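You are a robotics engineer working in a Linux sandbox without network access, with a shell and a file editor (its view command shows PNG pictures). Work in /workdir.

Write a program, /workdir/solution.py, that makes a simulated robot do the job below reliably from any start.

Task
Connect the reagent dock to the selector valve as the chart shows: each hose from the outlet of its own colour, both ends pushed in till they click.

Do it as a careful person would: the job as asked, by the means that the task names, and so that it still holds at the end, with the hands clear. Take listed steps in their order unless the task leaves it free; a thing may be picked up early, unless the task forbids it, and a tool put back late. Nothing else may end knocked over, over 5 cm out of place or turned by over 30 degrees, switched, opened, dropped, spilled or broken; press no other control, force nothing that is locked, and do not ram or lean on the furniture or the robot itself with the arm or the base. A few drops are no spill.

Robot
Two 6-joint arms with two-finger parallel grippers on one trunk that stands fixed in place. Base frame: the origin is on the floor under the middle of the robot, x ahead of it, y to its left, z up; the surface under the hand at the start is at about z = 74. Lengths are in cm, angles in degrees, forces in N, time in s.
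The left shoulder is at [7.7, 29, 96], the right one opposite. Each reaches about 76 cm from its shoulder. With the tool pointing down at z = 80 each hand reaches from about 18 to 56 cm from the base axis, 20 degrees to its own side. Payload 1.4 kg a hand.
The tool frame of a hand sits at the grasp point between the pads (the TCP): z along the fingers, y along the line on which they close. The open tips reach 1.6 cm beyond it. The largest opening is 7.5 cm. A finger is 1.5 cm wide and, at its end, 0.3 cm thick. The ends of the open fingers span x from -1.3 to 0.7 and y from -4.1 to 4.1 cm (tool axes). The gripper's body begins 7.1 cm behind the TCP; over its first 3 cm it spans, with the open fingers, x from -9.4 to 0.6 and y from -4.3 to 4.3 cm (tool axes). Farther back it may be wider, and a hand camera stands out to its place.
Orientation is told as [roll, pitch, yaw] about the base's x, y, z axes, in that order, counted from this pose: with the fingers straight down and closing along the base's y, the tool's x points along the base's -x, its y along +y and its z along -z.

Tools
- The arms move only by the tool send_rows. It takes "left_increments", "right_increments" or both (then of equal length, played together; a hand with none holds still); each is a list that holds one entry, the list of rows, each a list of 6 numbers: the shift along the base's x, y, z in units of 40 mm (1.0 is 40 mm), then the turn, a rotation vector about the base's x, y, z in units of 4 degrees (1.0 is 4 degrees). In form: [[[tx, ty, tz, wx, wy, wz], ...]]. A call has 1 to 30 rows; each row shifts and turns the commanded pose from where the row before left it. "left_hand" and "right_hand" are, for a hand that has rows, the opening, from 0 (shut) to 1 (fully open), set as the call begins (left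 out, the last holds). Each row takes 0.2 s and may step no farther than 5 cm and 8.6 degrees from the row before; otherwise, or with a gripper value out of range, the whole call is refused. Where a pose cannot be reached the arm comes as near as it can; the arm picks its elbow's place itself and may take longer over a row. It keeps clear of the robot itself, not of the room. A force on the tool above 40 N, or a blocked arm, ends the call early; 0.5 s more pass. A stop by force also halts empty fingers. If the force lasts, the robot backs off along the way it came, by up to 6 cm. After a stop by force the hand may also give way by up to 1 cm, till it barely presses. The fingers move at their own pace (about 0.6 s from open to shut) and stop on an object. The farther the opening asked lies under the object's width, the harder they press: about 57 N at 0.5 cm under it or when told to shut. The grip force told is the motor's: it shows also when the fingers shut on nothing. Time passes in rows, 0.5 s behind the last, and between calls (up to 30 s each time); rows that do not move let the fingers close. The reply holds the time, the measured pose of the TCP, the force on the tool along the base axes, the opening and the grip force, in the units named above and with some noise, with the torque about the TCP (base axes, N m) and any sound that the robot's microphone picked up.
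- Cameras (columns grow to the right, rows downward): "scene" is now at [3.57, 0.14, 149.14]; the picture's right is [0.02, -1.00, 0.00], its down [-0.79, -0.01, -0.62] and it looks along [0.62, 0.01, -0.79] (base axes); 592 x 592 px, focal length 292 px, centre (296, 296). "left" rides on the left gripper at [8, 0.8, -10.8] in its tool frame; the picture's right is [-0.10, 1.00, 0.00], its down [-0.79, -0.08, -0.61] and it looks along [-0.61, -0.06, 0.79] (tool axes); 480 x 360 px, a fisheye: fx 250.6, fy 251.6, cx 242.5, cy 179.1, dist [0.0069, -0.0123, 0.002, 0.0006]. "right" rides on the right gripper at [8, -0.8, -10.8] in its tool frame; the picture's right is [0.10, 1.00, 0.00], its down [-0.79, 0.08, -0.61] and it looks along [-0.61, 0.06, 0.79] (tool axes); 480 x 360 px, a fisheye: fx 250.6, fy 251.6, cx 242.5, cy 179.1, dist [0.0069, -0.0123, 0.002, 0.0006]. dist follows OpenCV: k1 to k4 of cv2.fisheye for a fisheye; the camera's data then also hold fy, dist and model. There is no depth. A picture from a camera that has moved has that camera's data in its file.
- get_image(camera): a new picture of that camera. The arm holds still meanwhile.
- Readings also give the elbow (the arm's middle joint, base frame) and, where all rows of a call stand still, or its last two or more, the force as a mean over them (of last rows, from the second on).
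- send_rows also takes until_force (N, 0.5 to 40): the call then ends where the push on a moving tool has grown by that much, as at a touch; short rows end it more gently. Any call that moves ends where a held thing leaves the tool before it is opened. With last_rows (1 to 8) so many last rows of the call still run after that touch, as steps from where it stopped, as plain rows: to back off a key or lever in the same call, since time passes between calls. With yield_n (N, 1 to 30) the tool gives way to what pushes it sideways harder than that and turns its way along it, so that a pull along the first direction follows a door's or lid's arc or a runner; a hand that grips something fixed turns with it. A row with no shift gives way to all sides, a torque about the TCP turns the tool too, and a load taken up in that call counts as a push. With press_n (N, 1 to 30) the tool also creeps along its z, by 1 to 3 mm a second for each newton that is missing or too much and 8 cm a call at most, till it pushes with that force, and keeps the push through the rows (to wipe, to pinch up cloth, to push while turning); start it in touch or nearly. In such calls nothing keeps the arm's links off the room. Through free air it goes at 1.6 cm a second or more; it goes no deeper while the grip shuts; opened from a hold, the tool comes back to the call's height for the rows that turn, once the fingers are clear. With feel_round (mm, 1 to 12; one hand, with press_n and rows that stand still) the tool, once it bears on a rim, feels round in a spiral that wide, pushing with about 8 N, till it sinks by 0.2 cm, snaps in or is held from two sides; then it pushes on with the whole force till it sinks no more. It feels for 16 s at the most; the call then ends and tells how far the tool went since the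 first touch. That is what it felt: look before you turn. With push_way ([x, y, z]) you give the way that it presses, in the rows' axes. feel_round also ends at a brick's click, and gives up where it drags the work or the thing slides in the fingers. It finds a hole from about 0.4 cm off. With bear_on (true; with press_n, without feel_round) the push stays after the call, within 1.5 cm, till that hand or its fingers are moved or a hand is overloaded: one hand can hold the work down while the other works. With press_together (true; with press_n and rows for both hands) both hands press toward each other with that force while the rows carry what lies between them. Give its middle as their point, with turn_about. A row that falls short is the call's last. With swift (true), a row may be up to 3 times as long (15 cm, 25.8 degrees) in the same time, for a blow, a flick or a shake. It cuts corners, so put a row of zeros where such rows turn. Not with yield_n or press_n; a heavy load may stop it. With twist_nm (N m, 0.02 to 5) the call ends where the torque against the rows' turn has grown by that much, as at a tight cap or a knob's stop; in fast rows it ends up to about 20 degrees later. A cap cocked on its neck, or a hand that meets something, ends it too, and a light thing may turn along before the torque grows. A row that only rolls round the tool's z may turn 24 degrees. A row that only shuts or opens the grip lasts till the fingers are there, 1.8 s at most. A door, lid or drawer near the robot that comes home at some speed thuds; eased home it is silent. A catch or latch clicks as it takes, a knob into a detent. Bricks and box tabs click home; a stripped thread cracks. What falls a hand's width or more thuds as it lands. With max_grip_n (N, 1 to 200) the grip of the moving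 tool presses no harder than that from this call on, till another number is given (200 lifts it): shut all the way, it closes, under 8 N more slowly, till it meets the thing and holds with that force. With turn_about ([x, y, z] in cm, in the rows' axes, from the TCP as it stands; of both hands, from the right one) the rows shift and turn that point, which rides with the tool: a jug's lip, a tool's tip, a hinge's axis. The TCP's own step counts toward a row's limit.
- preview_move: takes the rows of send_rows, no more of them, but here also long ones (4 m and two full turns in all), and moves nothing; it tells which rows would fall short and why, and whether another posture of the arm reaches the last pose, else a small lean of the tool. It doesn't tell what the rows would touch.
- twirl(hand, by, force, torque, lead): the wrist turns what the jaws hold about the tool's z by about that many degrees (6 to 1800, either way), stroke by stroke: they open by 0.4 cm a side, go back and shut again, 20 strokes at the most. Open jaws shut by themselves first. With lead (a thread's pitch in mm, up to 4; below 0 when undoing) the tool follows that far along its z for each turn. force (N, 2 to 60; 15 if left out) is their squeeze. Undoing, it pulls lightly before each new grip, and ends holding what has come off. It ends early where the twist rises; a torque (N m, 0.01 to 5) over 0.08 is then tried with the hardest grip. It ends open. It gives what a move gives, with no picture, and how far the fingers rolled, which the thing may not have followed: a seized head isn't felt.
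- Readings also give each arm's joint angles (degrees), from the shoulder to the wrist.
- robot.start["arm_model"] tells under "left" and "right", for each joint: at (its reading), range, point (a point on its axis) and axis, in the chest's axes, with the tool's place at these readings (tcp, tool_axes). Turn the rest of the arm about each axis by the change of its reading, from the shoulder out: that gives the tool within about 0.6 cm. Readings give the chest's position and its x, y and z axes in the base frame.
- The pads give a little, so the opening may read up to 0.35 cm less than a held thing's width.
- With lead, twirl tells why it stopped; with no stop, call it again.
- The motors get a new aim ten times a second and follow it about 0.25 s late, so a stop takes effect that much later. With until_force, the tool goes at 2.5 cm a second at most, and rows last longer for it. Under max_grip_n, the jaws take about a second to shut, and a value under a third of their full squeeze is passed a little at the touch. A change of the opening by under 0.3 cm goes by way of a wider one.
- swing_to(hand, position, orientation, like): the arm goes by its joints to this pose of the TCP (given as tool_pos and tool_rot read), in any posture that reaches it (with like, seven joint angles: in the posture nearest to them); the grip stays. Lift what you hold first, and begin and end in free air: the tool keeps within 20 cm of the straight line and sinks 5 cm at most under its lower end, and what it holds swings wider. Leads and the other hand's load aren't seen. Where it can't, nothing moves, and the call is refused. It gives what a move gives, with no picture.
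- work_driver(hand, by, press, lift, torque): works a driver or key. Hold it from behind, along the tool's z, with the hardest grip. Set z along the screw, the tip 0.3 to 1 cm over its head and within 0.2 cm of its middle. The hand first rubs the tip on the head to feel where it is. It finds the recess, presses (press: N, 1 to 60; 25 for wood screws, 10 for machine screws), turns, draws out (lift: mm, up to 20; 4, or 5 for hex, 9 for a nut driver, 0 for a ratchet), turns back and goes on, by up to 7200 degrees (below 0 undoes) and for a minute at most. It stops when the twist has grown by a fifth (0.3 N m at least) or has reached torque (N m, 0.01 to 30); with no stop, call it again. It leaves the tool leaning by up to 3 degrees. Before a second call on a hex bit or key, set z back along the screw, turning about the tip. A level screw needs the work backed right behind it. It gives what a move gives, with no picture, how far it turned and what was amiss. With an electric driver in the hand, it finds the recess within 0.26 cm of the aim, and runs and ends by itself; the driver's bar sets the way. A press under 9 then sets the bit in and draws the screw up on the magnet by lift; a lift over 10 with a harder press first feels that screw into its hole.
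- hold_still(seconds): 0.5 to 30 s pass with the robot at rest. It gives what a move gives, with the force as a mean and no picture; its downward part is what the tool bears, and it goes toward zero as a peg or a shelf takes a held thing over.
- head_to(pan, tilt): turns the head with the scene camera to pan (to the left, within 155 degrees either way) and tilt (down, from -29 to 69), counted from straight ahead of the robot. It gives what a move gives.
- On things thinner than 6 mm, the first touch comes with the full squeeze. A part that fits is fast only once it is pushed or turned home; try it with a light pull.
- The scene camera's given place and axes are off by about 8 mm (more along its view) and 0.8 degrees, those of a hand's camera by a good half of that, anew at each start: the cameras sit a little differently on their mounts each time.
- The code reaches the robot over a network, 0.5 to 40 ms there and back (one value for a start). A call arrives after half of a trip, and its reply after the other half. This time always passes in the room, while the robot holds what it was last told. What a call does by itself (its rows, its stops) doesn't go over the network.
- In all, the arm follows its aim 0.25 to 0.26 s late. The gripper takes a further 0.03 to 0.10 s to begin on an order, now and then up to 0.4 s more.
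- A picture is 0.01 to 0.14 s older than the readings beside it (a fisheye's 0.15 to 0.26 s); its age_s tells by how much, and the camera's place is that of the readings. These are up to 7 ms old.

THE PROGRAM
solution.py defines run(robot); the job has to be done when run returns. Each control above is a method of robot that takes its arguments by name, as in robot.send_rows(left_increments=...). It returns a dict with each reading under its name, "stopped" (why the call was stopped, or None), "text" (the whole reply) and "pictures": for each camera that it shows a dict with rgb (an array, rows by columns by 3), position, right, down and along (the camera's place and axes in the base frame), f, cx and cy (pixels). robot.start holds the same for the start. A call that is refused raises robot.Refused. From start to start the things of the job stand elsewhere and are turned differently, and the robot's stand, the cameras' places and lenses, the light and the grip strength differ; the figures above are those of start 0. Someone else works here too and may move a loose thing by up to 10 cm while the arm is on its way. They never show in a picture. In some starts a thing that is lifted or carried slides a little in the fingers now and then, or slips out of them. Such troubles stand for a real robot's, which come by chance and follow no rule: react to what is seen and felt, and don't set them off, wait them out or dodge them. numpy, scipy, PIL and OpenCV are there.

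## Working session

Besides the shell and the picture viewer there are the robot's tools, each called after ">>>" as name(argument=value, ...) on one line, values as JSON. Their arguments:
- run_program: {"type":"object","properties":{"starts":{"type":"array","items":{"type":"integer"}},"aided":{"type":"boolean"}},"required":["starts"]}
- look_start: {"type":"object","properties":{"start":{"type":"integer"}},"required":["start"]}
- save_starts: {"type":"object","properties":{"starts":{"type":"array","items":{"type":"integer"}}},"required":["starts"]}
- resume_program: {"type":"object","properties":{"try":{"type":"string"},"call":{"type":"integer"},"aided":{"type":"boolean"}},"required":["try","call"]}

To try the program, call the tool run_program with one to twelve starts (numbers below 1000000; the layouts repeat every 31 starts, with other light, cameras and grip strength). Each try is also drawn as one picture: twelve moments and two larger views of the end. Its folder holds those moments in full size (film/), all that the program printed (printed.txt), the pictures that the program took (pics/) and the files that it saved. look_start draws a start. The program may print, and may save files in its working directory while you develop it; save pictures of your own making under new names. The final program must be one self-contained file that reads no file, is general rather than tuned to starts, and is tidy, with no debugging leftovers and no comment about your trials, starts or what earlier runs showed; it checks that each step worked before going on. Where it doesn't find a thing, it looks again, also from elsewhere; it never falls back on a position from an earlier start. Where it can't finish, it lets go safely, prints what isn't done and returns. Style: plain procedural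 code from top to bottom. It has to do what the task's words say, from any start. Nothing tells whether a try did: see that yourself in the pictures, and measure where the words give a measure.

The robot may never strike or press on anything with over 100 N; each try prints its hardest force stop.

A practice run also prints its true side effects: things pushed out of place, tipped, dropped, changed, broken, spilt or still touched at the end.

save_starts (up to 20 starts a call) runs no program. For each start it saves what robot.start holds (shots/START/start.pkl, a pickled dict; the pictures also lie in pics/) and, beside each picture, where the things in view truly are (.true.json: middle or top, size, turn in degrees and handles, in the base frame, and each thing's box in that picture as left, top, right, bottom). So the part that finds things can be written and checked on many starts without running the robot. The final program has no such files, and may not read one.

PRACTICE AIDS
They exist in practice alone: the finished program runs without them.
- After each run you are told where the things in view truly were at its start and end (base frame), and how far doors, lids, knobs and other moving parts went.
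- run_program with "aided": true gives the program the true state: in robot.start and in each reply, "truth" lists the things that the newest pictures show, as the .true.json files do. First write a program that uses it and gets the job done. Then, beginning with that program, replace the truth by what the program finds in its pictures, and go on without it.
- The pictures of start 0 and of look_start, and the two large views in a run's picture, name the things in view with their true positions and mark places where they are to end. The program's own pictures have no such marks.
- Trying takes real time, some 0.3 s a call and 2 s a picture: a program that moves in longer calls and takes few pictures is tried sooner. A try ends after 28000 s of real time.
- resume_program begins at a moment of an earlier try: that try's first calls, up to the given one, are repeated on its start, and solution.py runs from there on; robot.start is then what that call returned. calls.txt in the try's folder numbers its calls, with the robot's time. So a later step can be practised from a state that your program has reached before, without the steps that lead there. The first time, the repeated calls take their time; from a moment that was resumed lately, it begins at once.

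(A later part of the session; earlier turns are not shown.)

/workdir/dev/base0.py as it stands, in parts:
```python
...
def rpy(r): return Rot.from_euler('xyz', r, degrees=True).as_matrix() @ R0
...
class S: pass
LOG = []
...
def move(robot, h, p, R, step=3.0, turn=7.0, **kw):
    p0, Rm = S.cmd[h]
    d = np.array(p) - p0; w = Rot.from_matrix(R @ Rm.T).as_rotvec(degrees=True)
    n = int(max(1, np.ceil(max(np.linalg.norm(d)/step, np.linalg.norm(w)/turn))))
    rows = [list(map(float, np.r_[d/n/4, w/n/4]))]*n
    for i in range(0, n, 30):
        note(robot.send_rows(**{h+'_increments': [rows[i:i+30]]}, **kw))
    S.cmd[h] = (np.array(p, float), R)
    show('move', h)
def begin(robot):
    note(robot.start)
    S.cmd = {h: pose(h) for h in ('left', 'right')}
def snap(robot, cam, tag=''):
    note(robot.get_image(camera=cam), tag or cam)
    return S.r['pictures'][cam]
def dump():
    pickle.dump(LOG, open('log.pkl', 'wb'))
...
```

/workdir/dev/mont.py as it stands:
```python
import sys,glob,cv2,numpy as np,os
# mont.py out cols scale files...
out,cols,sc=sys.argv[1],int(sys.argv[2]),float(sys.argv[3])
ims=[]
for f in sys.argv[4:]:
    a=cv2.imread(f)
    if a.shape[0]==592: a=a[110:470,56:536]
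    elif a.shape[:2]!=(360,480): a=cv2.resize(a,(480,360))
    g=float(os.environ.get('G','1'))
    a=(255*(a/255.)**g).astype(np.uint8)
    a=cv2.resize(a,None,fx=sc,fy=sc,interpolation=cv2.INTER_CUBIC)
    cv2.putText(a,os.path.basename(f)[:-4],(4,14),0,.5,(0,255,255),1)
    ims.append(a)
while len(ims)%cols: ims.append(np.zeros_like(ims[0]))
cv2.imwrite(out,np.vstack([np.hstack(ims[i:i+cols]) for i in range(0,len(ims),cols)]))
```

>>> resume_program(try="runs/007_start0", call=15, aided=true)

```text
start 0: the program ran to its end; ended at 32 s after 19 calls; force stops 0; side effects: line blue hose a is still touched; picture: runs/008_start0/film.png
truly, at the start (base frame, cm): blue hose middle [32.1, -3.8, 74.4]; blue coupling middle [29.7, 22.5, 74.7], turned -12.0 degrees; blue coupling middle [34.5, -30.3, 74.6], turned -11.0 degrees; green hose middle [45.4, -6.1, 74.3]; green coupling middle [42.5, 20.5, 74.7], turned 2.0 degrees; green coupling middle [48.5, -32.6, 74.6], turned -5.0 degrees; red hose middle [32.3, 6.8, 74.3]; red coupling middle [32.2, 33.8, 74.7], turned 10.0 degrees; red coupling middle [29.7, -20.0, 74.6], turned 1.0 degrees; purple hose middle [45.0, 3.2, 74.3]; purple coupling middle [45.2, 30.5, 74.7], turned 0.0 degrees; purple coupling middle [44.0, -23.9, 74.6], turned -2.0 degrees; orange hose middle [40.0, 11.6, 74.3]; orange coupling middle [39.5, 38.9, 74.7], turned 2.0 degrees; orange coupling middle [41.0, -15.6, 74.6], turned 2.0 degrees; reagent dock middle [59.0, 19.1, 77.3], turned -88.0 degrees
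truly, at the end (base frame, cm): blue hose middle [48.1, 10.9, 79.9]; blue coupling middle [57.2, 29.8, 82.6], turned 162.0 degrees; blue coupling middle [36.5, -12.6, 74.6], turned 160.0 degrees; green hose middle [45.4, -6.1, 74.3]; green coupling middle [42.5, 20.5, 74.7], turned 2.0 degrees; green coupling middle [48.5, -32.6, 74.6], turned -5.0 degrees; red hose middle [32.3, 6.9, 74.3]; red coupling middle [32.2, 33.8, 74.7], turned 11.0 degrees; red coupling middle [29.7, -20.0, 74.6], turned 1.0 degrees; purple hose middle [45.0, 3.2, 74.3]; purple coupling middle [45.2, 30.5, 74.7], turned 0.0 degrees; orange hose middle [40.0, 11.6, 74.3]; orange coupling middle [39.5, 38.9, 74.7], turned 3.0 degrees; reagent dock middle [59.0, 19.1, 77.3], turned -88.0 degrees; line chart middle [80.6, 26.2, 87.3], turned -82.0 degrees; selector valve middle [65.2, -11.0, 78.2], turned -96.0 degrees
 4)] [] head pan, tilt: [1.0, 51.9]
81 move left t 27.1 [54.35, 29.79, 84.44] [-1.5, -67.6, 4.3] F [-4.1, 0.0, 11.8] gap 1.19 q [1.3, 28.7, 0.0, 133.6, -49.9, 93.7, 2.1] None
[([56.0, 29.8, 82.7], 162.0, 4)] [] head pan, tilt: [1.0, 51.9]
82 move left t 27.8 [54.57, 29.77, 84.39] [-1.7, -68.5, 4.5] F [-4.2, 0.3, 11.4] gap 1.19 q [1.4, 29.4, 0.0, 133.7, -51.6, 93.7, 2.1] None
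[([56.3, 29.8, 82.7], 162.0, 5)] [] head pan, tilt: [1.0, 51.9]
84 move left t 28.5 [54.8, 29.76, 84.35] [-1.9, -69.4, 4.7] F [-5.3, 0.6, 11.0] gap 1.19 q [1.4, 30.3, 0.0, 133.7, -53.3, 93.7, 2.1] None
[([56.5, 29.8, 82.6], 162.0, 6)] [] head pan, tilt: [1.0, 51.9]
85 move left t 29.2 [54.97, 29.75, 84.33] [-2.2, -70.2, 4.9] F [-4.8, 0.6, 11.6] gap 1.19 q [1.4, 31.0, 0.0, 133.7, -54.9, 93.8, 2.1] None
[([56.7, 29.8, 82.6], 162.0, 7)] [] head pan, tilt: [1.0, 51.9]
87 move left t 30.0 [55.14, 29.72, 84.29] [-2.4, -71.1, 5.2] F [-5.8, -0.3, 12.1] gap 1.19 q [1.4, 31.8, 0.0, 133.7, -56.5, 93.8, 2.1] None
[([56.9, 29.8, 82.6], 162.0, 8)] [] head pan, tilt: [1.0, 51.9]
88 move left t 30.7 [55.31, 29.83, 84.25] [-2.7, -71.9, 5.5] F [-6.2, -1.0, 13.2] gap 1.19 q [1.3, 32.5, 0.0, 133.7, -58.1, 93.8, 2.1] None
[([57.1, 29.8, 82.6], 162.0, 9)] [] head pan, tilt: [1.0, 51.9]
89 move left t 31.4 [55.33, 29.8, 84.2] [-2.7, -72.0, 5.6] F [-8.7, 1.4, 15.7] gap 1.19 q [1.3, 32.7, 0.0, 133.7, -58.4, 93.8, 2.1] None
[([57.2, 29.8, 82.6], 162.0, 9)] [] head pan, tilt: [1.0, 51.9]
91 move left t 32.1 [55.32, 29.78, 84.12] [-2.9, -72.4, 5.7] F [-13.6, 0.6, 19.2] gap 1.19 q [1.4, 33.1, 0.0, 133.9, -59.4, 93.9, 2.1] None
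[([57.2, 29.8, 82.6], 162.0, 9)] [] head pan, tilt: [1.0, 51.9]
t: 32.1
left_tool_pos: [55.32, 29.78, 84.12]
left_tool_rot: [-2.9, -72.4, 5.7]
left_force: [-13.6, 0.6, 19.2]
left_torque: [0.06, 0.58, -0.14]
left_finger_gap: 1.19
left_finger_force: 57.0
left_joint angles: [1.4, 33.1, 0.0, 133.9, -59.4, 93.9, 2.1]
left_elbow: [22.46, 29.73, 118.32]
right_tool_pos: [48.57, 10.27, 91.99]
right_tool_rot: [3.4, -33.6, 63.2]
right_force: [-4.5, -5.0, 0.8]
right_torque: [0.0, -0.14, -0.16]
right_finger_gap: 7.52
right_finger_force: 0.0
right_joint angles: [40.4, 66.4, 0.0, 18.6, 64.7, 74.5, -19.6]
right_elbow: [25.54, -13.05, 106.58]
left joints allow a turn about the tool's z of: [120.0, -110.0]
chest position: [-0.06, -0.02, 96.01]
chest axes: [[1.0, 0.0, 0.0007], [0.0, 1.0, 0.0002], [-0.0007, -0.0002, 1.0]]
head pan, tilt: [1.0, 51.9]
([57.2, 29.8, 82.6], 162.0, 9)
([57.2, 29.8, 82.6], 162.0, 9)
```

```bash
cd /workdir; d=$(ls -d runs/* | tail -1); cut -c1-200 $d/printed.txt | head -20; G=0.7 python3 dev/mont.py v/a.png 3 1.2 $(ls $d/pics/*.png | tail -n 3)
```

```text
dict_keys(['stopped', 'text', 't', 'left_tool_pos', 'left_tool_rot', 'left_force', 'left_torque', 'left_finger_gap', 'left_finger_force', 'left_joint angles', 'left_elbow', 'right_tool_pos', 'right_to
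66 move left t 22.1 [54.3, 29.86, 85.22] [-0.8, -64.3, 3.6] F [-0.4, 0.3, 5.3] gap 1.19 q [1.1, 25.7, 0.0, 131.2, -41.3, 93.4, 2.0] None
68 move left t 22.8 [53.55, 29.77, 84.64] [-1.0, -64.5, 3.6] F [1.2, 0.2, 5.6] gap 1.19 q [1.3, 25.9, 0.0, 133.4, -43.7, 93.5, 2.1] None
70 move left t 23.5 [53.52, 29.74, 84.63] [-1.0, -64.5, 3.6] F [0.5, 1.2, 4.6] gap 1.19 q [1.3, 25.9, 0.0, 133.5, -43.9, 93.5, 2.1] None
([55.1, 29.8, 82.7], 162.0, 1)
73 move left t 24.2 [53.52, 29.7, 84.56] [-0.9, -64.5, 3.5] F [-0.8, 0.2, 6.6] gap 1.19 q [1.4, 25.9, 0.0, 133.6, -44.0, 93.5, 2.1] None
[([55.1, 29.8, 82.7], 162.0, 1)] [] head pan, tilt: [1.0, 51.9]
75 move left t 25.0 [53.72, 29.69, 84.53] [-1.0, -65.3, 3.7] F [-1.0, 0.8, 7.8] gap 1.19 q [1.4, 26.6, 0.0, 133.6, -45.4, 93.6, 2.1] None
[([55.3, 29.8, 82.7], 162.0, 2)] [] head pan, tilt: [1.0, 51.9]
77 move left t 25.7 [53.95, 29.75, 84.47] [-1.2, -66.1, 3.9] F [-1.7, 0.6, 8.9] gap 1.19 q [1.3, 27.3, 0.0, 133.6, -46.9, 93.6, 2.1] None
[([55.5, 29.8, 82.7], 162.0, 3)] [] head pan, tilt: [1.0, 51.9]
78 move left t 26.4 [54.13, 29.74, 84.49] [-1.3, -66.8, 4.0] F [-2.8, 0.6, 9.5] gap 1.19 q [1.4, 28.0, 0.0, 133.6, -48.4, 93.7, 2.1] None
[([55.8, 29.8, 82.7], 162.0, 4)] [] head pan, tilt: [1.0, 51.9]
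81 move left t 27.1 [54.35, 29.79, 84.44] [-1.5, -67.6, 4.3] F [-4.1, 0.0, 11.8] gap 1.19 q [1.3, 28.7, 0.0, 133.6, -49.9, 93.7, 2.1] None
[([56.0, 29.8, 82.7], 162.0, 4)] [] head pan, tilt: [1.0, 51.9]
82 move left t 27.8 [54.57, 29.77, 84.39] [-1.7, -68.5, 4.5] F [-4.2, 0.3, 11.4] gap 1.19 q [1.4, 29.4, 0.0, 133.7, -51.6, 93.7, 2.1] None
[([56.3, 29.8, 82.7], 162.0, 5)] [] head pan, tilt: [1.0, 51.9]
84 move left t 28.5 [54.8, 29.76, 84.35] [-1.9, -69.4, 4.7] F [-5.3, 0.6, 11.0] gap 1.19 q [1.4, 30.3, 0.0, 133.7, -53.3, 93.7, 2.1] None
[([56.5, 29.8, 82.6], 162.0, 6)] [] head pan, tilt: [1.0, 51.9]
85 move left t 29.2 [54.97, 29.75, 84.33] [-2.2, -70.2, 4.9] F [-4.8, 0.6, 11.6] gap 1.19 q [1.4, 31.0, 0.0, 133.7, -54.9, 93.8, 2.1] None
```

View /workdir/v/a.png

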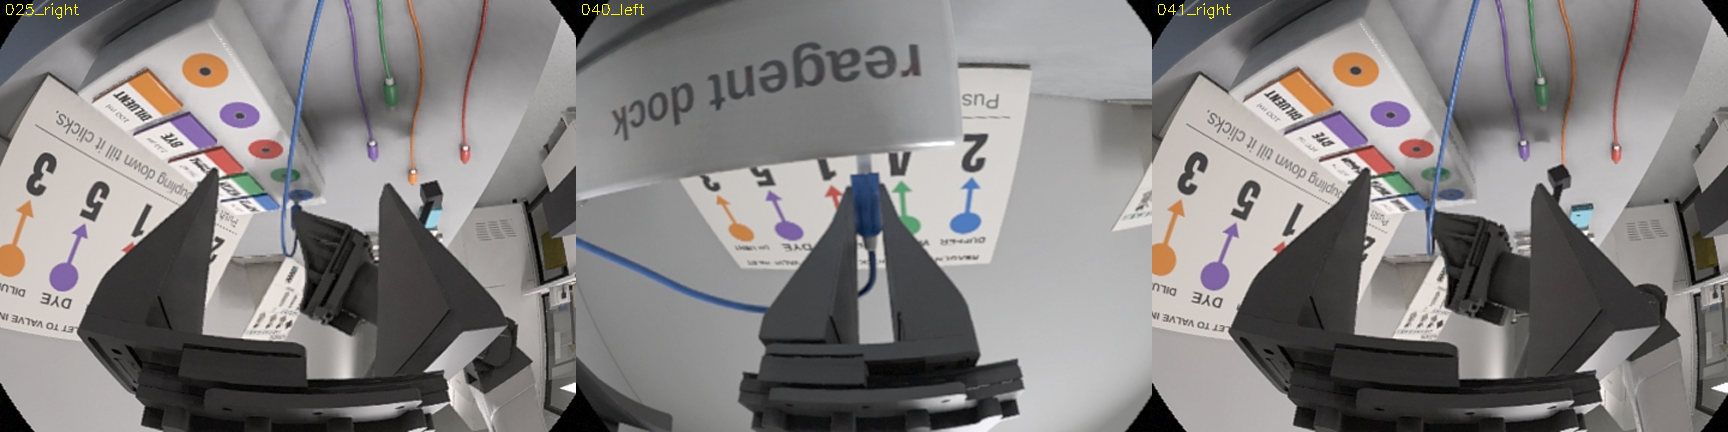

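```bash
cd /workdir; python3 - <<'EOF'
s=open('dev/base0.py').read()
s=s.replace("    S.cmd[h] = (np.array(p, float), R)\n","    S.cmd[h] = (np.array(p, float), R); LOG[-1][1]['cmd'] = (h, S.cmd[h])\n")
open('dev/base0.py','w').write(s)
EOF
cat dev/base0.py > solution.py; cat >> solution.py <<'EOF'
def run(robot):
    begin(robot)
    rng = np.random.default_rng(0)
    T = [t for t in robot.start['truth'] if t['name']=='reagent dock'][0]
    c = np.array(T['centre']); 
    move(robot, 'right', [30, -35, 100], rpy([0,0,0]))
    move(robot, 'left', [30, 45, 100], rpy([0,0,0]))
    snap(robot, 'scene')
    for h, y in (('left', c[1]), ('right', c[1]-30)):
        move(robot, h, [c[0]-12, y, 98], rpy([0,-25,0]))
        snap(robot, h)
        move(robot, h, [c[0]-4, y, 92], rpy([0,-25,0]))
        snap(robot, h)
        for dy in (8, -8):
            for z, pitch in ((93,-63), (89,-63), (86.5,-63), (86,-45)):
                move(robot, h, [c[0]-5, y+dy, z], rpy([0,pitch,0]), **{h+'_hand':0.18})
                snap(robot, h)
        p = np.array([c[0]-5, y, 90])
        for i in range(8):
            move(robot, h, p+rng.normal(0,1,3), rpy([0,-63,0]+rng.normal(0,3,3)))
        move(robot, h, [30, 35 if h=='left' else -35, 100], rpy([0,0,0]))
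    dump()
EOF
```

```text
(no output)
```

>>> run_program(starts=[0,3,5,10], aided=true)

```text
start 0: the program ran to its end; ended at 52 s after 61 calls; force stops 0; side effects: none; picture: runs/009_start0/film.png
truly, at the start (base frame, cm): blue hose middle [32.1, -3.8, 74.4]; blue coupling middle [29.7, 22.5, 74.7], turned -12.0 degrees; blue coupling middle [34.5, -30.3, 74.6], turned -11.0 degrees; green hose middle [45.4, -6.1, 74.3]; green coupling middle [42.5, 20.5, 74.7], turned 2.0 degrees; green coupling middle [48.5, -32.6, 74.6], turned -5.0 degrees; red hose middle [32.3, 6.8, 74.3]; red coupling middle [32.2, 33.8, 74.7], turned 10.0 degrees; red coupling middle [29.7, -20.0, 74.6], turned 1.0 degrees; purple hose middle [45.0, 3.2, 74.3]; purple coupling middle [45.2, 30.5, 74.7], turned 0.0 degrees; purple coupling middle [44.0, -23.9, 74.6], turned -2.0 degrees; orange hose middle [40.0, 11.6, 74.3]; orange coupling middle [39.5, 38.9, 74.7], turned 2.0 degrees; orange coupling middle [41.0, -15.6, 74.6], turned 2.0 degrees; reagent dock middle [59.0, 19.1, 77.3], turned -88.0 degrees
truly, at the end (base frame, cm): blue hose middle [32.1, -3.8, 74.4]; blue coupling middle [29.7, 22.5, 74.7], turned -12.0 degrees; blue coupling middle [34.5, -30.3, 74.6], turned -11.0 degrees; green hose middle [45.4, -6.1, 74.3]; green coupling middle [42.5, 20.5, 74.7], turned 2.0 degrees; green coupling middle [48.5, -32.6, 74.6], turned -5.0 degrees; red hose middle [32.3, 6.8, 74.3]; red coupling middle [32.2, 33.8, 74.7], turned 10.0 degrees; red coupling middle [29.7, -20.0, 74.6], turned 1.0 degrees; purple hose middle [45.0, 3.2, 74.3]; purple coupling middle [45.2, 30.5, 74.7], turned 0.0 degrees; purple coupling middle [44.0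, -23.9, 74.6], turned -2.0 degrees; orange hose middle [40.0, 11.6, 74.3]; orange coupling middle [39.5, 38.9, 74.7], turned 2.0 degrees; orange coupling middle [41.0, -15.6, 74.6], turned 2.0 degrees; head block middle [35.0, 57.6, 74.7], turned -90.0 degrees
4, -0.7] F [-13.6, -5.0, -4.8] gap 7.52 q [22.8, 47.2, 0.0, 51.6, 57.6, 99.5, 21.4] None
50 move right t 33.8 [53.3, -2.79, 90.34] [-1.9, -58.3, 2.6] F [9.3, 6.9, -2.3] gap 1.42 q [37.5, 32.4, 0.0, 97.1, -1.7, 120.8, 20.5] None
53 move right t 34.7 [54.1, -2.48, 90.56] [3.4, -63.1, -2.6] F [2.0, 0.1, 3.8] gap 1.42 q [37.6, 32.5, 0.0, 100.5, -10.8, 121.9, 20.1] None
55 move right t 35.4 [53.88, -2.64, 87.36] [1.9, -62.3, -1.2] F [0.8, 0.3, 2.8] gap 1.42 q [37.6, 35.9, 0.0, 102.6, -15.3, 121.9, 20.1] None
57 move right t 36.5 [54.84, -2.77, 87.85] [0.8, -49.2, -0.8] F [-9.5, -6.7, 0.3] gap 1.42 q [34.7, 39.8, 0.0, 84.6, 11.9, 115.4, 24.9] None
61 move right t 38.3 [53.75, -19.2, 91.86] [-1.5, -60.6, -0.7] F [8.6, 3.6, -1.0] gap 1.42 q [17.8, 16.8, 0.0, 119.6, -15.4, 107.6, 9.4] None
63 move right t 39.2 [53.87, -19.11, 89.76] [-0.3, -62.5, -1.1] F [-0.5, 1.5, 3.7] gap 1.42 q [17.7, 19.7, 0.0, 123.3, -24.2, 106.9, 8.9] None
65 move right t 39.9 [53.84, -19.1, 87.24] [-0.4, -62.3, -0.9] F [0.9, 2.5, 3.5] gap 1.42 q [17.7, 23.5, 0.0, 125.1, -29.5, 106.9, 8.9] None
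67 move right t 41.0 [54.59, -18.93, 87.54] [-0.7, -49.1, 0.5] F [-9.8, -1.4, 0.5] gap 1.42 q [16.1, 25.6, 0.0, 109.4, -2.9, 102.4, 10.3] None
69 move right t 42.4 [54.93, -9.61, 89.95] [-4.5, -60.6, 4.7] F [-7.9, -5.1, 2.4] gap 1.42 q [29.5, 28.0, 0.0, 107.7, -12.8, 115.7, 13.2] None
70 move right t 43.3 [52.46, -11.07, 88.12] [-3.7, -62.7, 3.4] F [8.0, 4.0, -3.3] gap 1.42 q [29.7, 25.3, 0.0, 119.1, -23.6, 116.8, 13.2] None
70 move right t 44.0 [53.68, -12.01, 90.38] [-3.3, -62.2, 1.3] F [1.1, 0.0, -4.0] gap 1.42 q [28.0, 23.7, 0.0, 114.7, -17.0, 116.6, 13.6] None
71 move right t 44.9 [55.51, -9.43, 91.2] [-5.0, -63.7, 2.3] F [-7.8, -6.0, 0.4] gap 1.42 q [30.4, 28.1, 0.0, 106.7, -14.2, 119.8, 13.9] None
72 move right t 45.6 [54.74, -11.97, 89.61] [-7.2, -62.0, 3.9] F [7.2, 5.2, -2.7] gap 1.42 q [28.0, 26.9, 0.0, 111.6, -16.5, 118.2, 12.6] None
72 move right t 46.5 [53.9, -8.75, 90.73] [-1.4, -64.6, -1.6] F [-7.2, -5.3, 1.3] gap 1.42 q [32.3, 26.6, 0.0, 111.0, -17.5, 121.6, 16.3] None
73 move right t 47.5 [52.58, -10.97, 88.75] [0.6, -62.4, 5.1] F [7.1, 4.3, -3.1] gap 1.42 q [27.6, 23.5, 0.0, 120.4, -24.5, 109.2, 10.8] None
73 move right t 48.4 [53.93, -8.91, 90.85] [0.8, -64.5, 2.5] F [-6.7, -4.7, 1.3] gap 1.42 q [30.2, 24.9, 0.0, 113.8, -20.7, 114.1, 12.7] None
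76 move right t 51.5 [30.32, -35.2, 99.81] [-1.0, -1.3, -1.4] F [-5.5, 2.5, -4.4] gap 1.42 q [-10.0, 3.2, 0.0, 97.0, 78.4, 90.8, -8.5] None

start 3: the program ran to its end; ended at 52 s after 61 calls; force stops 0; side effects: none; picture: runs/009_start3/film.png
truly, at the start (base frame, cm): blue hose middle [29.0, 11.2, 74.3]; blue coupling middle [28.7, 38.4, 74.7], turned 2.0 degrees; blue coupling middle [29.9, -16.0, 74.6], turned 2.0 degrees; green hose middle [41.1, -7.2, 74.3]; green coupling middle [38.5, 19.5, 74.7], turned 1.0 degrees; green coupling middle [44.0, -34.0, 74.6], turned -1.0 degrees; red hose middle [27.8, 3.0, 74.3]; red coupling middle [30.0, 30.2, 74.7], turned -3.0 degrees; red coupling middle [26.2, -24.2, 74.6], turned -3.0 degrees; purple hose middle [41.1, 3.6, 74.3]; purple coupling middle [41.3, 30.8, 74.7], turned -2.0 degrees; purple coupling middle [38.8, -23.5, 74.6], turned -7.0 degrees; orange hose middle [36.0, 12.0, 74.3]; orange coupling middle [36.6, 39.3, 74.7], turned 0.0 degrees; orange coupling middle [35.9, -15.2, 74.6], turned -1.0 degrees; reagent dock middle [52.6, 18.0, 77.3], turned -86.0 degrees
truly, at the end (base frame, cm): blue hose middle [29.0, 11.2, 74.3]; blue coupling middle [28.7, 38.4, 74.7], turned 2.0 degrees; blue coupling middle [29.9, -16.0, 74.6], turned 2.0 degrees; green hose middle [41.1, -7.2, 74.3]; green coupling middle [38.5, 19.5, 74.7], turned 1.0 degrees; green coupling middle [44.0, -34.0, 74.6], turned -1.0 degrees; red hose middle [27.8, 3.0, 74.3]; red coupling middle [30.0, 30.2, 74.7], turned -3.0 degrees; red coupling middle [26.2, -24.2, 74.6], turned -3.0 degrees; purple hose middle [41.1, 3.6, 74.3]; purple coupling middle [41.3, 30.8, 74.7], turned -2.0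 degrees; purple coupling middle [38.8, -23.5, 74.6], turned -7.0 degrees; orange hose middle [36.0, 12.0, 74.3]; orange coupling middle [36.6, 39.3, 74.7], turned 0.0 degrees; orange coupling middle [35.9, -15.2, 74.6], turned -1.0 degrees; head block middle [30.0, 57.6, 74.7], turned -90.0 degrees
6] F [-10.0, -3.7, -3.0] gap 7.49 q [24.8, 29.6, 0.0, 81.2, 47.9, 100.8, 23.5] None
52 move right t 34.2 [46.98, -3.99, 91.03] [-2.3, -58.7, 3.1] F [6.8, 5.4, -1.0] gap 1.29 q [41.9, 20.9, 0.0, 112.9, -4.7, 124.5, 23.3] None
54 move right t 35.2 [47.44, -3.88, 89.69] [1.5, -62.2, -1.0] F [0.0, 1.0, 3.7] gap 1.29 q [42.0, 22.7, 0.0, 116.8, -14.5, 125.7, 23.0] None
56 move right t 36.0 [47.43, -3.88, 86.99] [1.1, -62.0, -0.6] F [0.8, 0.1, 3.3] gap 1.29 q [42.0, 26.6, 0.0, 118.6, -19.8, 125.8, 23.1] None
59 move right t 37.1 [48.23, -3.67, 87.52] [0.8, -49.1, -0.4] F [-7.9, -5.0, -0.2] gap 1.29 q [38.8, 28.5, 0.0, 103.7, 5.6, 117.8, 27.9] None
62 move right t 38.9 [47.55, -20.1, 92.21] [-1.3, -60.9, -0.8] F [7.0, 3.9, 0.3] gap 1.29 q [19.7, 4.1, 0.0, 134.4, -17.6, 109.1, 10.4] None
64 move right t 39.9 [47.29, -19.99, 89.13] [-0.9, -61.7, 0.0] F [-0.1, 2.6, 4.3] gap 1.29 q [19.7, 8.7, 0.0, 139.1, -27.9, 108.2, 9.7] None
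67 move right t 40.6 [47.29, -20.0, 86.66] [-0.9, -61.8, 0.0] F [-0.3, 2.6, 3.2] gap 1.29 q [19.7, 13.5, 0.0, 141.2, -34.8, 108.1, 9.6] None
69 move right t 41.8 [48.47, -19.94, 87.45] [-0.8, -49.4, 0.8] F [-8.1, -1.4, 0.9] gap 1.29 q [17.2, 14.3, 0.0, 126.1, -8.4, 103.2, 10.9] None
71 move right t 43.3 [48.6, -10.89, 90.16] [-5.5, -60.9, 5.2] F [-5.9, -5.1, 1.4] gap 1.29 q [33.0, 16.8, 0.0, 123.7, -16.7, 119.5, 15.1] None
71 move right t 44.2 [46.13, -11.95, 88.79] [-3.8, -63.0, 3.9] F [7.0, 3.4, -2.9] gap 1.29 q [33.8, 14.0, 0.0, 133.7, -26.2, 120.1, 15.2] None
72 move right t 45.1 [47.14, -13.13, 91.02] [-3.4, -62.5, 1.3] F [1.0, 1.2, -5.1] gap 1.29 q [31.7, 11.3, 0.0, 130.1, -19.3, 120.0, 15.6] None
73 move right t 46.0 [48.98, -10.66, 91.17] [-5.2, -63.2, 2.4] F [-6.0, -5.6, -0.1] gap 1.29 q [34.0, 16.8, 0.0, 122.8, -17.3, 122.9, 16.3] None
74 move right t 46.7 [48.25, -12.89, 90.6] [-7.1, -62.4, 3.8] F [5.2, 5.2, -1.7] gap 1.29 q [31.8, 14.5, 0.0, 127.1, -18.9, 121.4, 14.8] None
75 move right t 47.7 [47.27, -10.11, 90.27] [-3.2, -63.6, 0.0] F [-6.1, -6.6, 0.6] gap 1.29 q [36.3, 16.0, 0.0, 126.4, -19.5, 125.2, 18.8] None
76 move right t 48.6 [46.08, -12.02, 89.35] [1.1, -63.0, 4.5] F [6.4, 5.6, -3.9] gap 1.29 q [31.3, 11.6, 0.0, 135.7, -27.8, 112.6, 12.8] None
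76 move right t 49.5 [47.48, -10.22, 90.52] [0.1, -64.0, 3.1] F [-5.9, -6.2, 0.3] gap 1.29 q [33.8, 14.2, 0.0, 129.4, -24.1, 117.2, 14.6] None
78 move right t 52.3 [30.77, -34.94, 99.95] [-1.3, -2.4, -1.3] F [-6.5, 1.7, -4.6] gap 1.29 q [-9.3, 2.9, 0.0, 96.8, 77.7, 90.9, -8.0] None

start 5: the program ran to its end; ended at 52 s after 61 calls; force stops 0; side effects: none; picture: runs/009_start5/film.png
truly, at the start (base frame, cm): blue hose middle [31.7, 2.0, 74.3]; blue coupling middle [32.0, 29.3, 74.7], turned 1.0 degrees; blue coupling middle [32.0, -25.3, 74.6], turned 0.0 degrees; green hose middle [39.9, -12.6, 74.3]; green coupling middle [38.3, 14.4, 74.7], turned 3.0 degrees; green coupling middle [43.2, -39.5, 74.6], turned 3.0 degrees; red hose middle [27.2, -8.5, 74.3]; red coupling middle [22.9, 18.5, 74.7], turned 10.0 degrees; red coupling middle [31.9, -35.3, 74.6], turned 9.0 degrees; purple hose middle [39.5, -3.0, 74.3]; purple coupling middle [40.7, 24.2, 74.7], turned 0.0 degrees; purple coupling middle [39.6, -30.0, 74.6], turned 11.0 degrees; orange hose middle [36.4, -2.9, 74.3]; orange coupling middle [37.0, 24.4, 74.7], turned 0.0 degrees; orange coupling middle [36.3, -30.1, 74.6], turned -1.0 degrees; reagent dock middle [52.3, 14.9, 77.3], turned -93.0 degrees
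truly, at the end (base frame, cm): blue hose middle [31.7, 2.0, 74.3]; blue coupling middle [32.0, 29.3, 74.7], turned 1.0 degrees; blue coupling middle [32.0, -25.3, 74.6], turned 0.0 degrees; green hose middle [39.9, -12.6, 74.3]; green coupling middle [38.3, 14.4, 74.7], turned 3.0 degrees; green coupling middle [43.2, -39.5, 74.6], turned 3.0 degrees; red hose middle [27.2, -8.5, 74.3]; red coupling middle [22.9, 18.5, 74.7], turned 10.0 degrees; red coupling middle [31.9, -35.3, 74.6], turned 9.0 degrees; purple hose middle [39.5, -3.0, 74.3]; purple coupling middle [40.7, 24.2, 74.7], turned 0.0 degrees; purple coupling middle [39.6, -30.0, 74.6], turned 11.0 degrees; orange hose middle [36.4, -2.9, 74.3]; orange coupling middle [37.0, 24.4, 74.7], turned 0.0 degrees; orange coupling middle [36.3, -30.1, 74.6], turned -1.0 degrees; head block middle [30.0, 52.6, 74.7], turned -90.0 degrees
.3] F [-11.1, -3.6, -2.8] gap 7.52 q [21.4, 25.7, 0.0, 87.0, 45.6, 99.4, 20.1] None
52 move right t 34.1 [47.02, -6.89, 91.53] [-1.3, -59.8, 1.5] F [8.3, 6.0, -1.3] gap 1.36 q [38.8, 16.6, 0.0, 118.6, -8.6, 122.8, 21.2] None
54 move right t 35.0 [47.21, -6.98, 89.61] [1.4, -62.4, -1.4] F [0.5, 0.5, 3.2] gap 1.36 q [38.8, 19.1, 0.0, 122.9, -18.2, 123.6, 21.1] None
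56 move right t 35.8 [47.17, -6.96, 86.96] [0.9, -62.1, -0.9] F [-0.1, 1.0, 3.7] gap 1.36 q [38.8, 23.1, 0.0, 124.6, -23.6, 123.6, 21.1] None
58 move right t 37.0 [47.94, -6.7, 87.36] [0.8, -49.0, -0.2] F [-8.2, -4.6, -0.6] gap 1.36 q [35.6, 24.7, 0.0, 110.2, 1.8, 115.5, 25.1] None
62 move right t 38.8 [47.24, -23.19, 91.99] [-0.8, -60.6, -1.1] F [8.0, 2.9, 0.2] gap 1.36 q [14.1, 2.0, 0.0, 137.3, -18.9, 104.0, 7.6] None
64 move right t 39.7 [47.08, -22.97, 89.24] [-0.1, -61.7, -0.4] F [-0.1, 2.2, 4.5] gap 1.36 q [14.1, 6.4, 0.0, 141.8, -29.0, 102.8, 7.0] None
66 move right t 40.5 [47.11, -22.96, 86.63] [-0.2, -61.5, -0.3] F [-0.5, 2.6, 4.5] gap 1.36 q [14.1, 11.8, 0.0, 143.7, -36.3, 102.8, 7.0] None
69 move right t 41.7 [48.17, -22.9, 87.32] [-0.7, -49.2, 0.9] F [-8.0, -1.1, 0.3] gap 1.36 q [12.4, 12.4, 0.0, 128.9, -9.9, 99.4, 7.6] None
70 move right t 43.0 [48.45, -13.84, 90.42] [-4.4, -61.3, 4.4] F [-2.8, -2.2, 4.2] gap 1.36 q [28.8, 13.3, 0.0, 128.5, -19.6, 115.6, 12.8] None
71 move right t 44.0 [45.73, -15.33, 88.96] [-3.6, -63.2, 3.1] F [7.2, 2.7, -2.8] gap 1.36 q [29.2, 10.1, 0.0, 138.9, -28.7, 116.8, 12.9] None
72 move right t 44.7 [46.84, -15.99, 91.07] [-2.9, -63.0, 0.9] F [-0.2, -0.2, -5.0] gap 1.36 q [27.6, 7.9, 0.0, 134.9, -22.4, 116.5, 13.2] None
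72 move right t 45.6 [48.47, -13.88, 90.86] [-6.0, -63.0, 2.7] F [-5.8, -6.1, 0.4] gap 1.36 q [30.2, 13.4, 0.0, 128.3, -20.2, 120.0, 14.0] None
73 move right t 46.4 [48.0, -15.71, 90.65] [-6.5, -62.4, 3.5] F [7.3, 4.6, -1.9] gap 1.36 q [27.8, 11.3, 0.0, 131.4, -21.4, 117.8, 12.4] None
74 move right t 47.3 [46.98, -13.26, 90.15] [-3.4, -63.5, -0.1] F [-5.6, -4.9, 1.3] gap 1.36 q [32.3, 12.6, 0.0, 131.7, -22.6, 121.9, 16.4] None
75 move right t 48.3 [45.88, -14.99, 89.3] [1.7, -62.9, 4.3] F [6.9, 4.7, -1.5] gap 1.36 q [26.6, 8.6, 0.0, 139.9, -29.9, 108.1, 10.4] None
75 move right t 49.2 [47.19, -13.38, 90.4] [-0.1, -64.1, 3.0] F [-6.2, -5.3, 1.5] gap 1.36 q [29.5, 11.0, 0.0, 134.4, -26.8, 113.8, 12.3] None
78 move right t 51.7 [30.66, -34.98, 99.73] [-0.9, -2.5, -1.0] F [-8.4, 2.6, -5.1] gap 1.36 q [-9.6, 2.7, 0.0, 97.5, 77.2, 90.6, -8.6] None

start 10: the program ran to its end; ended at 52 s after 61 calls; force stops 0; side effects: none; picture: runs/009_start10/film.png
truly, at the start (base frame, cm): blue hose middle [38.5, 24.9, 74.4]; blue coupling middle [45.7, 50.7, 74.6], turned -13.0 degrees; blue coupling middle [35.5, -1.9, 74.6], turned -8.0 degrees; green hose middle [44.6, 5.5, 74.3]; green coupling middle [44.8, 32.7, 74.7], turned 1.0 degrees; green coupling middle [44.7, -21.8, 74.6], turned 0.0 degrees; red hose middle [30.0, 14.8, 74.3]; red coupling middle [28.6, 42.0, 74.7], turned 5.0 degrees; red coupling middle [31.9, -12.4, 74.6], turned 3.0 degrees; purple hose middle [48.1, 22.6, 74.3]; purple coupling middle [50.2, 49.8, 74.7], turned -3.0 degrees; purple coupling middle [46.5, -4.6, 74.6], turned -4.0 degrees; orange hose middle [41.5, 15.0, 74.3]; orange coupling middle [40.0, 41.6, 74.6], turned 21.0 degrees; orange coupling middle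 [38.9, -12.0, 74.6], turned -4.0 degrees; reagent dock middle [57.8, 30.1, 77.3], turned -88.0 degrees
truly, at the end (base frame, cm): blue hose middle [38.5, 24.9, 74.4]; blue coupling middle [45.7, 50.7, 74.6], turned -13.0 degrees; blue coupling middle [35.5, -1.9, 74.6], turned -8.0 degrees; green hose middle [44.6, 5.5, 74.3]; green coupling middle [44.8, 32.7, 74.7], turned 1.0 degrees; green coupling middle [44.7, -21.8, 74.6], turned 0.0 degrees; red hose middle [30.0, 14.8, 74.3]; red coupling middle [28.6, 42.0, 74.7], turned 5.0 degrees; red coupling middle [31.9, -12.4, 74.6], turned 3.0 degrees; purple hose middle [48.1, 22.6, 74.3]; purple coupling middle [50.2, 49.8, 74.7], turned -3.0 degrees; purple coupling middle [46.5, -4.6, 74.6], turned -4.0 degrees; orange hose middle [41.5, 15.0, 74.3]; orange coupling middle [40.0, 41.6, 74.6], turned 21.0 degrees; orange coupling middle [38.9, -12.0, 74.6], turned -4.0 degrees; reagent dock middle [57.8, 30.1, 77.3], turned -88.0 degrees
0.36, 0.37, 95.14] [1.6, -25.7, -1.0] F [-10.3, -7.6, -3.5] gap 7.49 q [36.1, 58.9, 0.0, 23.3, 75.8, 103.8, 34.0] None
53 move right t 33.4 [48.73, 7.92, 92.65] [-3.4, -58.3, 4.1] F [7.9, 11.3, -0.2] gap 1.31 q [51.0, 40.5, 0.0, 76.4, 17.4, 131.3, 30.7] None
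56 move right t 34.3 [49.18, 8.06, 91.78] [0.7, -61.7, -0.1] F [3.5, 4.0, 2.2] gap 1.31 q [51.1, 40.3, 0.0, 81.5, 8.4, 132.7, 30.2] None
58 move right t 35.0 [49.18, 8.1, 90.51] [3.1, -62.6, -2.2] F [0.6, 0.2, 4.0] gap 1.31 q [51.1, 40.8, 0.0, 84.5, 3.5, 132.7, 30.2] None
61 move right t 36.2 [50.0, 8.22, 90.49] [1.7, -49.2, -1.4] F [-8.7, -10.9, -1.6] gap 1.31 q [47.9, 47.8, 0.0, 63.3, 30.7, 123.7, 36.6] None
64 move right t 38.0 [49.32, -8.35, 94.76] [-1.7, -61.5, 0.2] F [7.5, 6.9, 0.2] gap 1.31 q [35.7, 15.4, 0.0, 113.5, -4.5, 122.3, 19.1] None
66 move right t 39.0 [49.16, -8.37, 92.58] [0.2, -63.2, -1.1] F [0.2, 1.8, 4.1] gap 1.31 q [35.8, 16.8, 0.0, 118.8, -13.5, 122.1, 18.6] None
68 move right t 39.7 [49.08, -8.4, 89.8] [-0.4, -62.8, -0.5] F [-1.0, 1.4, 2.6] gap 1.31 q [35.8, 20.3, 0.0, 121.2, -18.8, 122.1, 18.6] None
70 move right t 41.1 [49.18, -8.18, 89.31] [-0.6, -47.0, 0.7] F [-9.3, -5.0, -1.4] gap 1.31 q [32.7, 23.8, 0.0, 105.2, 9.0, 113.4, 23.2] None
72 move right t 42.4 [50.06, 1.14, 92.89] [-2.6, -60.8, 2.6] F [-7.1, -7.4, 0.1] gap 1.31 q [44.7, 30.3, 0.0, 95.3, 2.7, 128.1, 24.5] None
72 move right t 43.3 [47.56, 0.08, 90.77] [-2.1, -62.9, 2.4] F [8.8, 7.3, -1.7] gap 1.31 q [46.4, 27.1, 0.0, 107.3, -7.8, 130.1, 24.4] None
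73 move right t 44.0 [48.85, -0.93, 92.66] [-2.9, -62.2, 1.1] F [0.2, 0.5, -5.7] gap 1.31 q [44.5, 26.3, 0.0, 103.0, -1.8, 130.2, 24.8] None
74 move right t 45.0 [51.04, 1.15, 93.92] [-3.4, -63.4, 0.4] F [-6.3, -8.4, -1.5] gap 1.31 q [44.9, 31.6, 0.0, 92.4, 3.0, 131.9, 25.0] None
74 move right t 45.7 [49.71, -0.9, 92.07] [-9.4, -62.0, 6.5] F [5.7, 8.4, -2.2] gap 1.31 q [44.4, 29.2, 0.0, 100.0, -0.8, 131.6, 22.7] None
75 move right t 46.6 [49.32, 2.12, 93.55] [0.8, -64.6, -3.6] F [-6.6, -8.0, -0.5] gap 1.31 q [47.3, 30.3, 0.0, 96.2, -0.1, 133.8, 27.4] None
76 move right t 47.7 [48.06, 0.36, 92.01] [1.0, -64.1, 6.3] F [5.8, 7.5, -1.3] gap 1.31 q [44.5, 24.4, 0.0, 110.3, -13.4, 122.9, 18.8] None
77 move right t 48.7 [49.1, 1.49, 92.9] [0.9, -63.2, 1.9] F [-5.5, -7.9, -0.2] gap 1.31 q [45.5, 27.8, 0.0, 101.5, -4.8, 127.2, 23.0] None
79 move right t 52.2 [26.87, -35.12, 102.43] [-1.2, -1.4, -1.5] F [-6.5, 2.4, -6.1] gap 1.31 q [-11.1, -3.7, 0.0, 97.8, 84.3, 91.0, -9.5] None
```

```bash
cd /workdir; ls runs; for d in $(ls -d runs/* | tail -4); do tail -1 $d/printed.txt | cut -c1-50; done; d=$(ls -d runs/* | tail -4| head -1);  G=0.8 python3 dev/mont.py v/a.png 4 1 $(ls $d/pics/*.png | tail -n 20)
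```

```text
002_start1
004_start0
005_start0
006_start0
007_start0
008_start0
009_start0
009_start10
009_start3
009_start5
76 move right t 51.5 [30.32, -35.2, 99.81] [-1.0, 
79 move right t 52.2 [26.87, -35.12, 102.43] [-1.2
78 move right t 52.3 [30.77, -34.94, 99.95] [-1.3,
78 move right t 51.7 [30.66, -34.98, 99.73] [-0.9,
```

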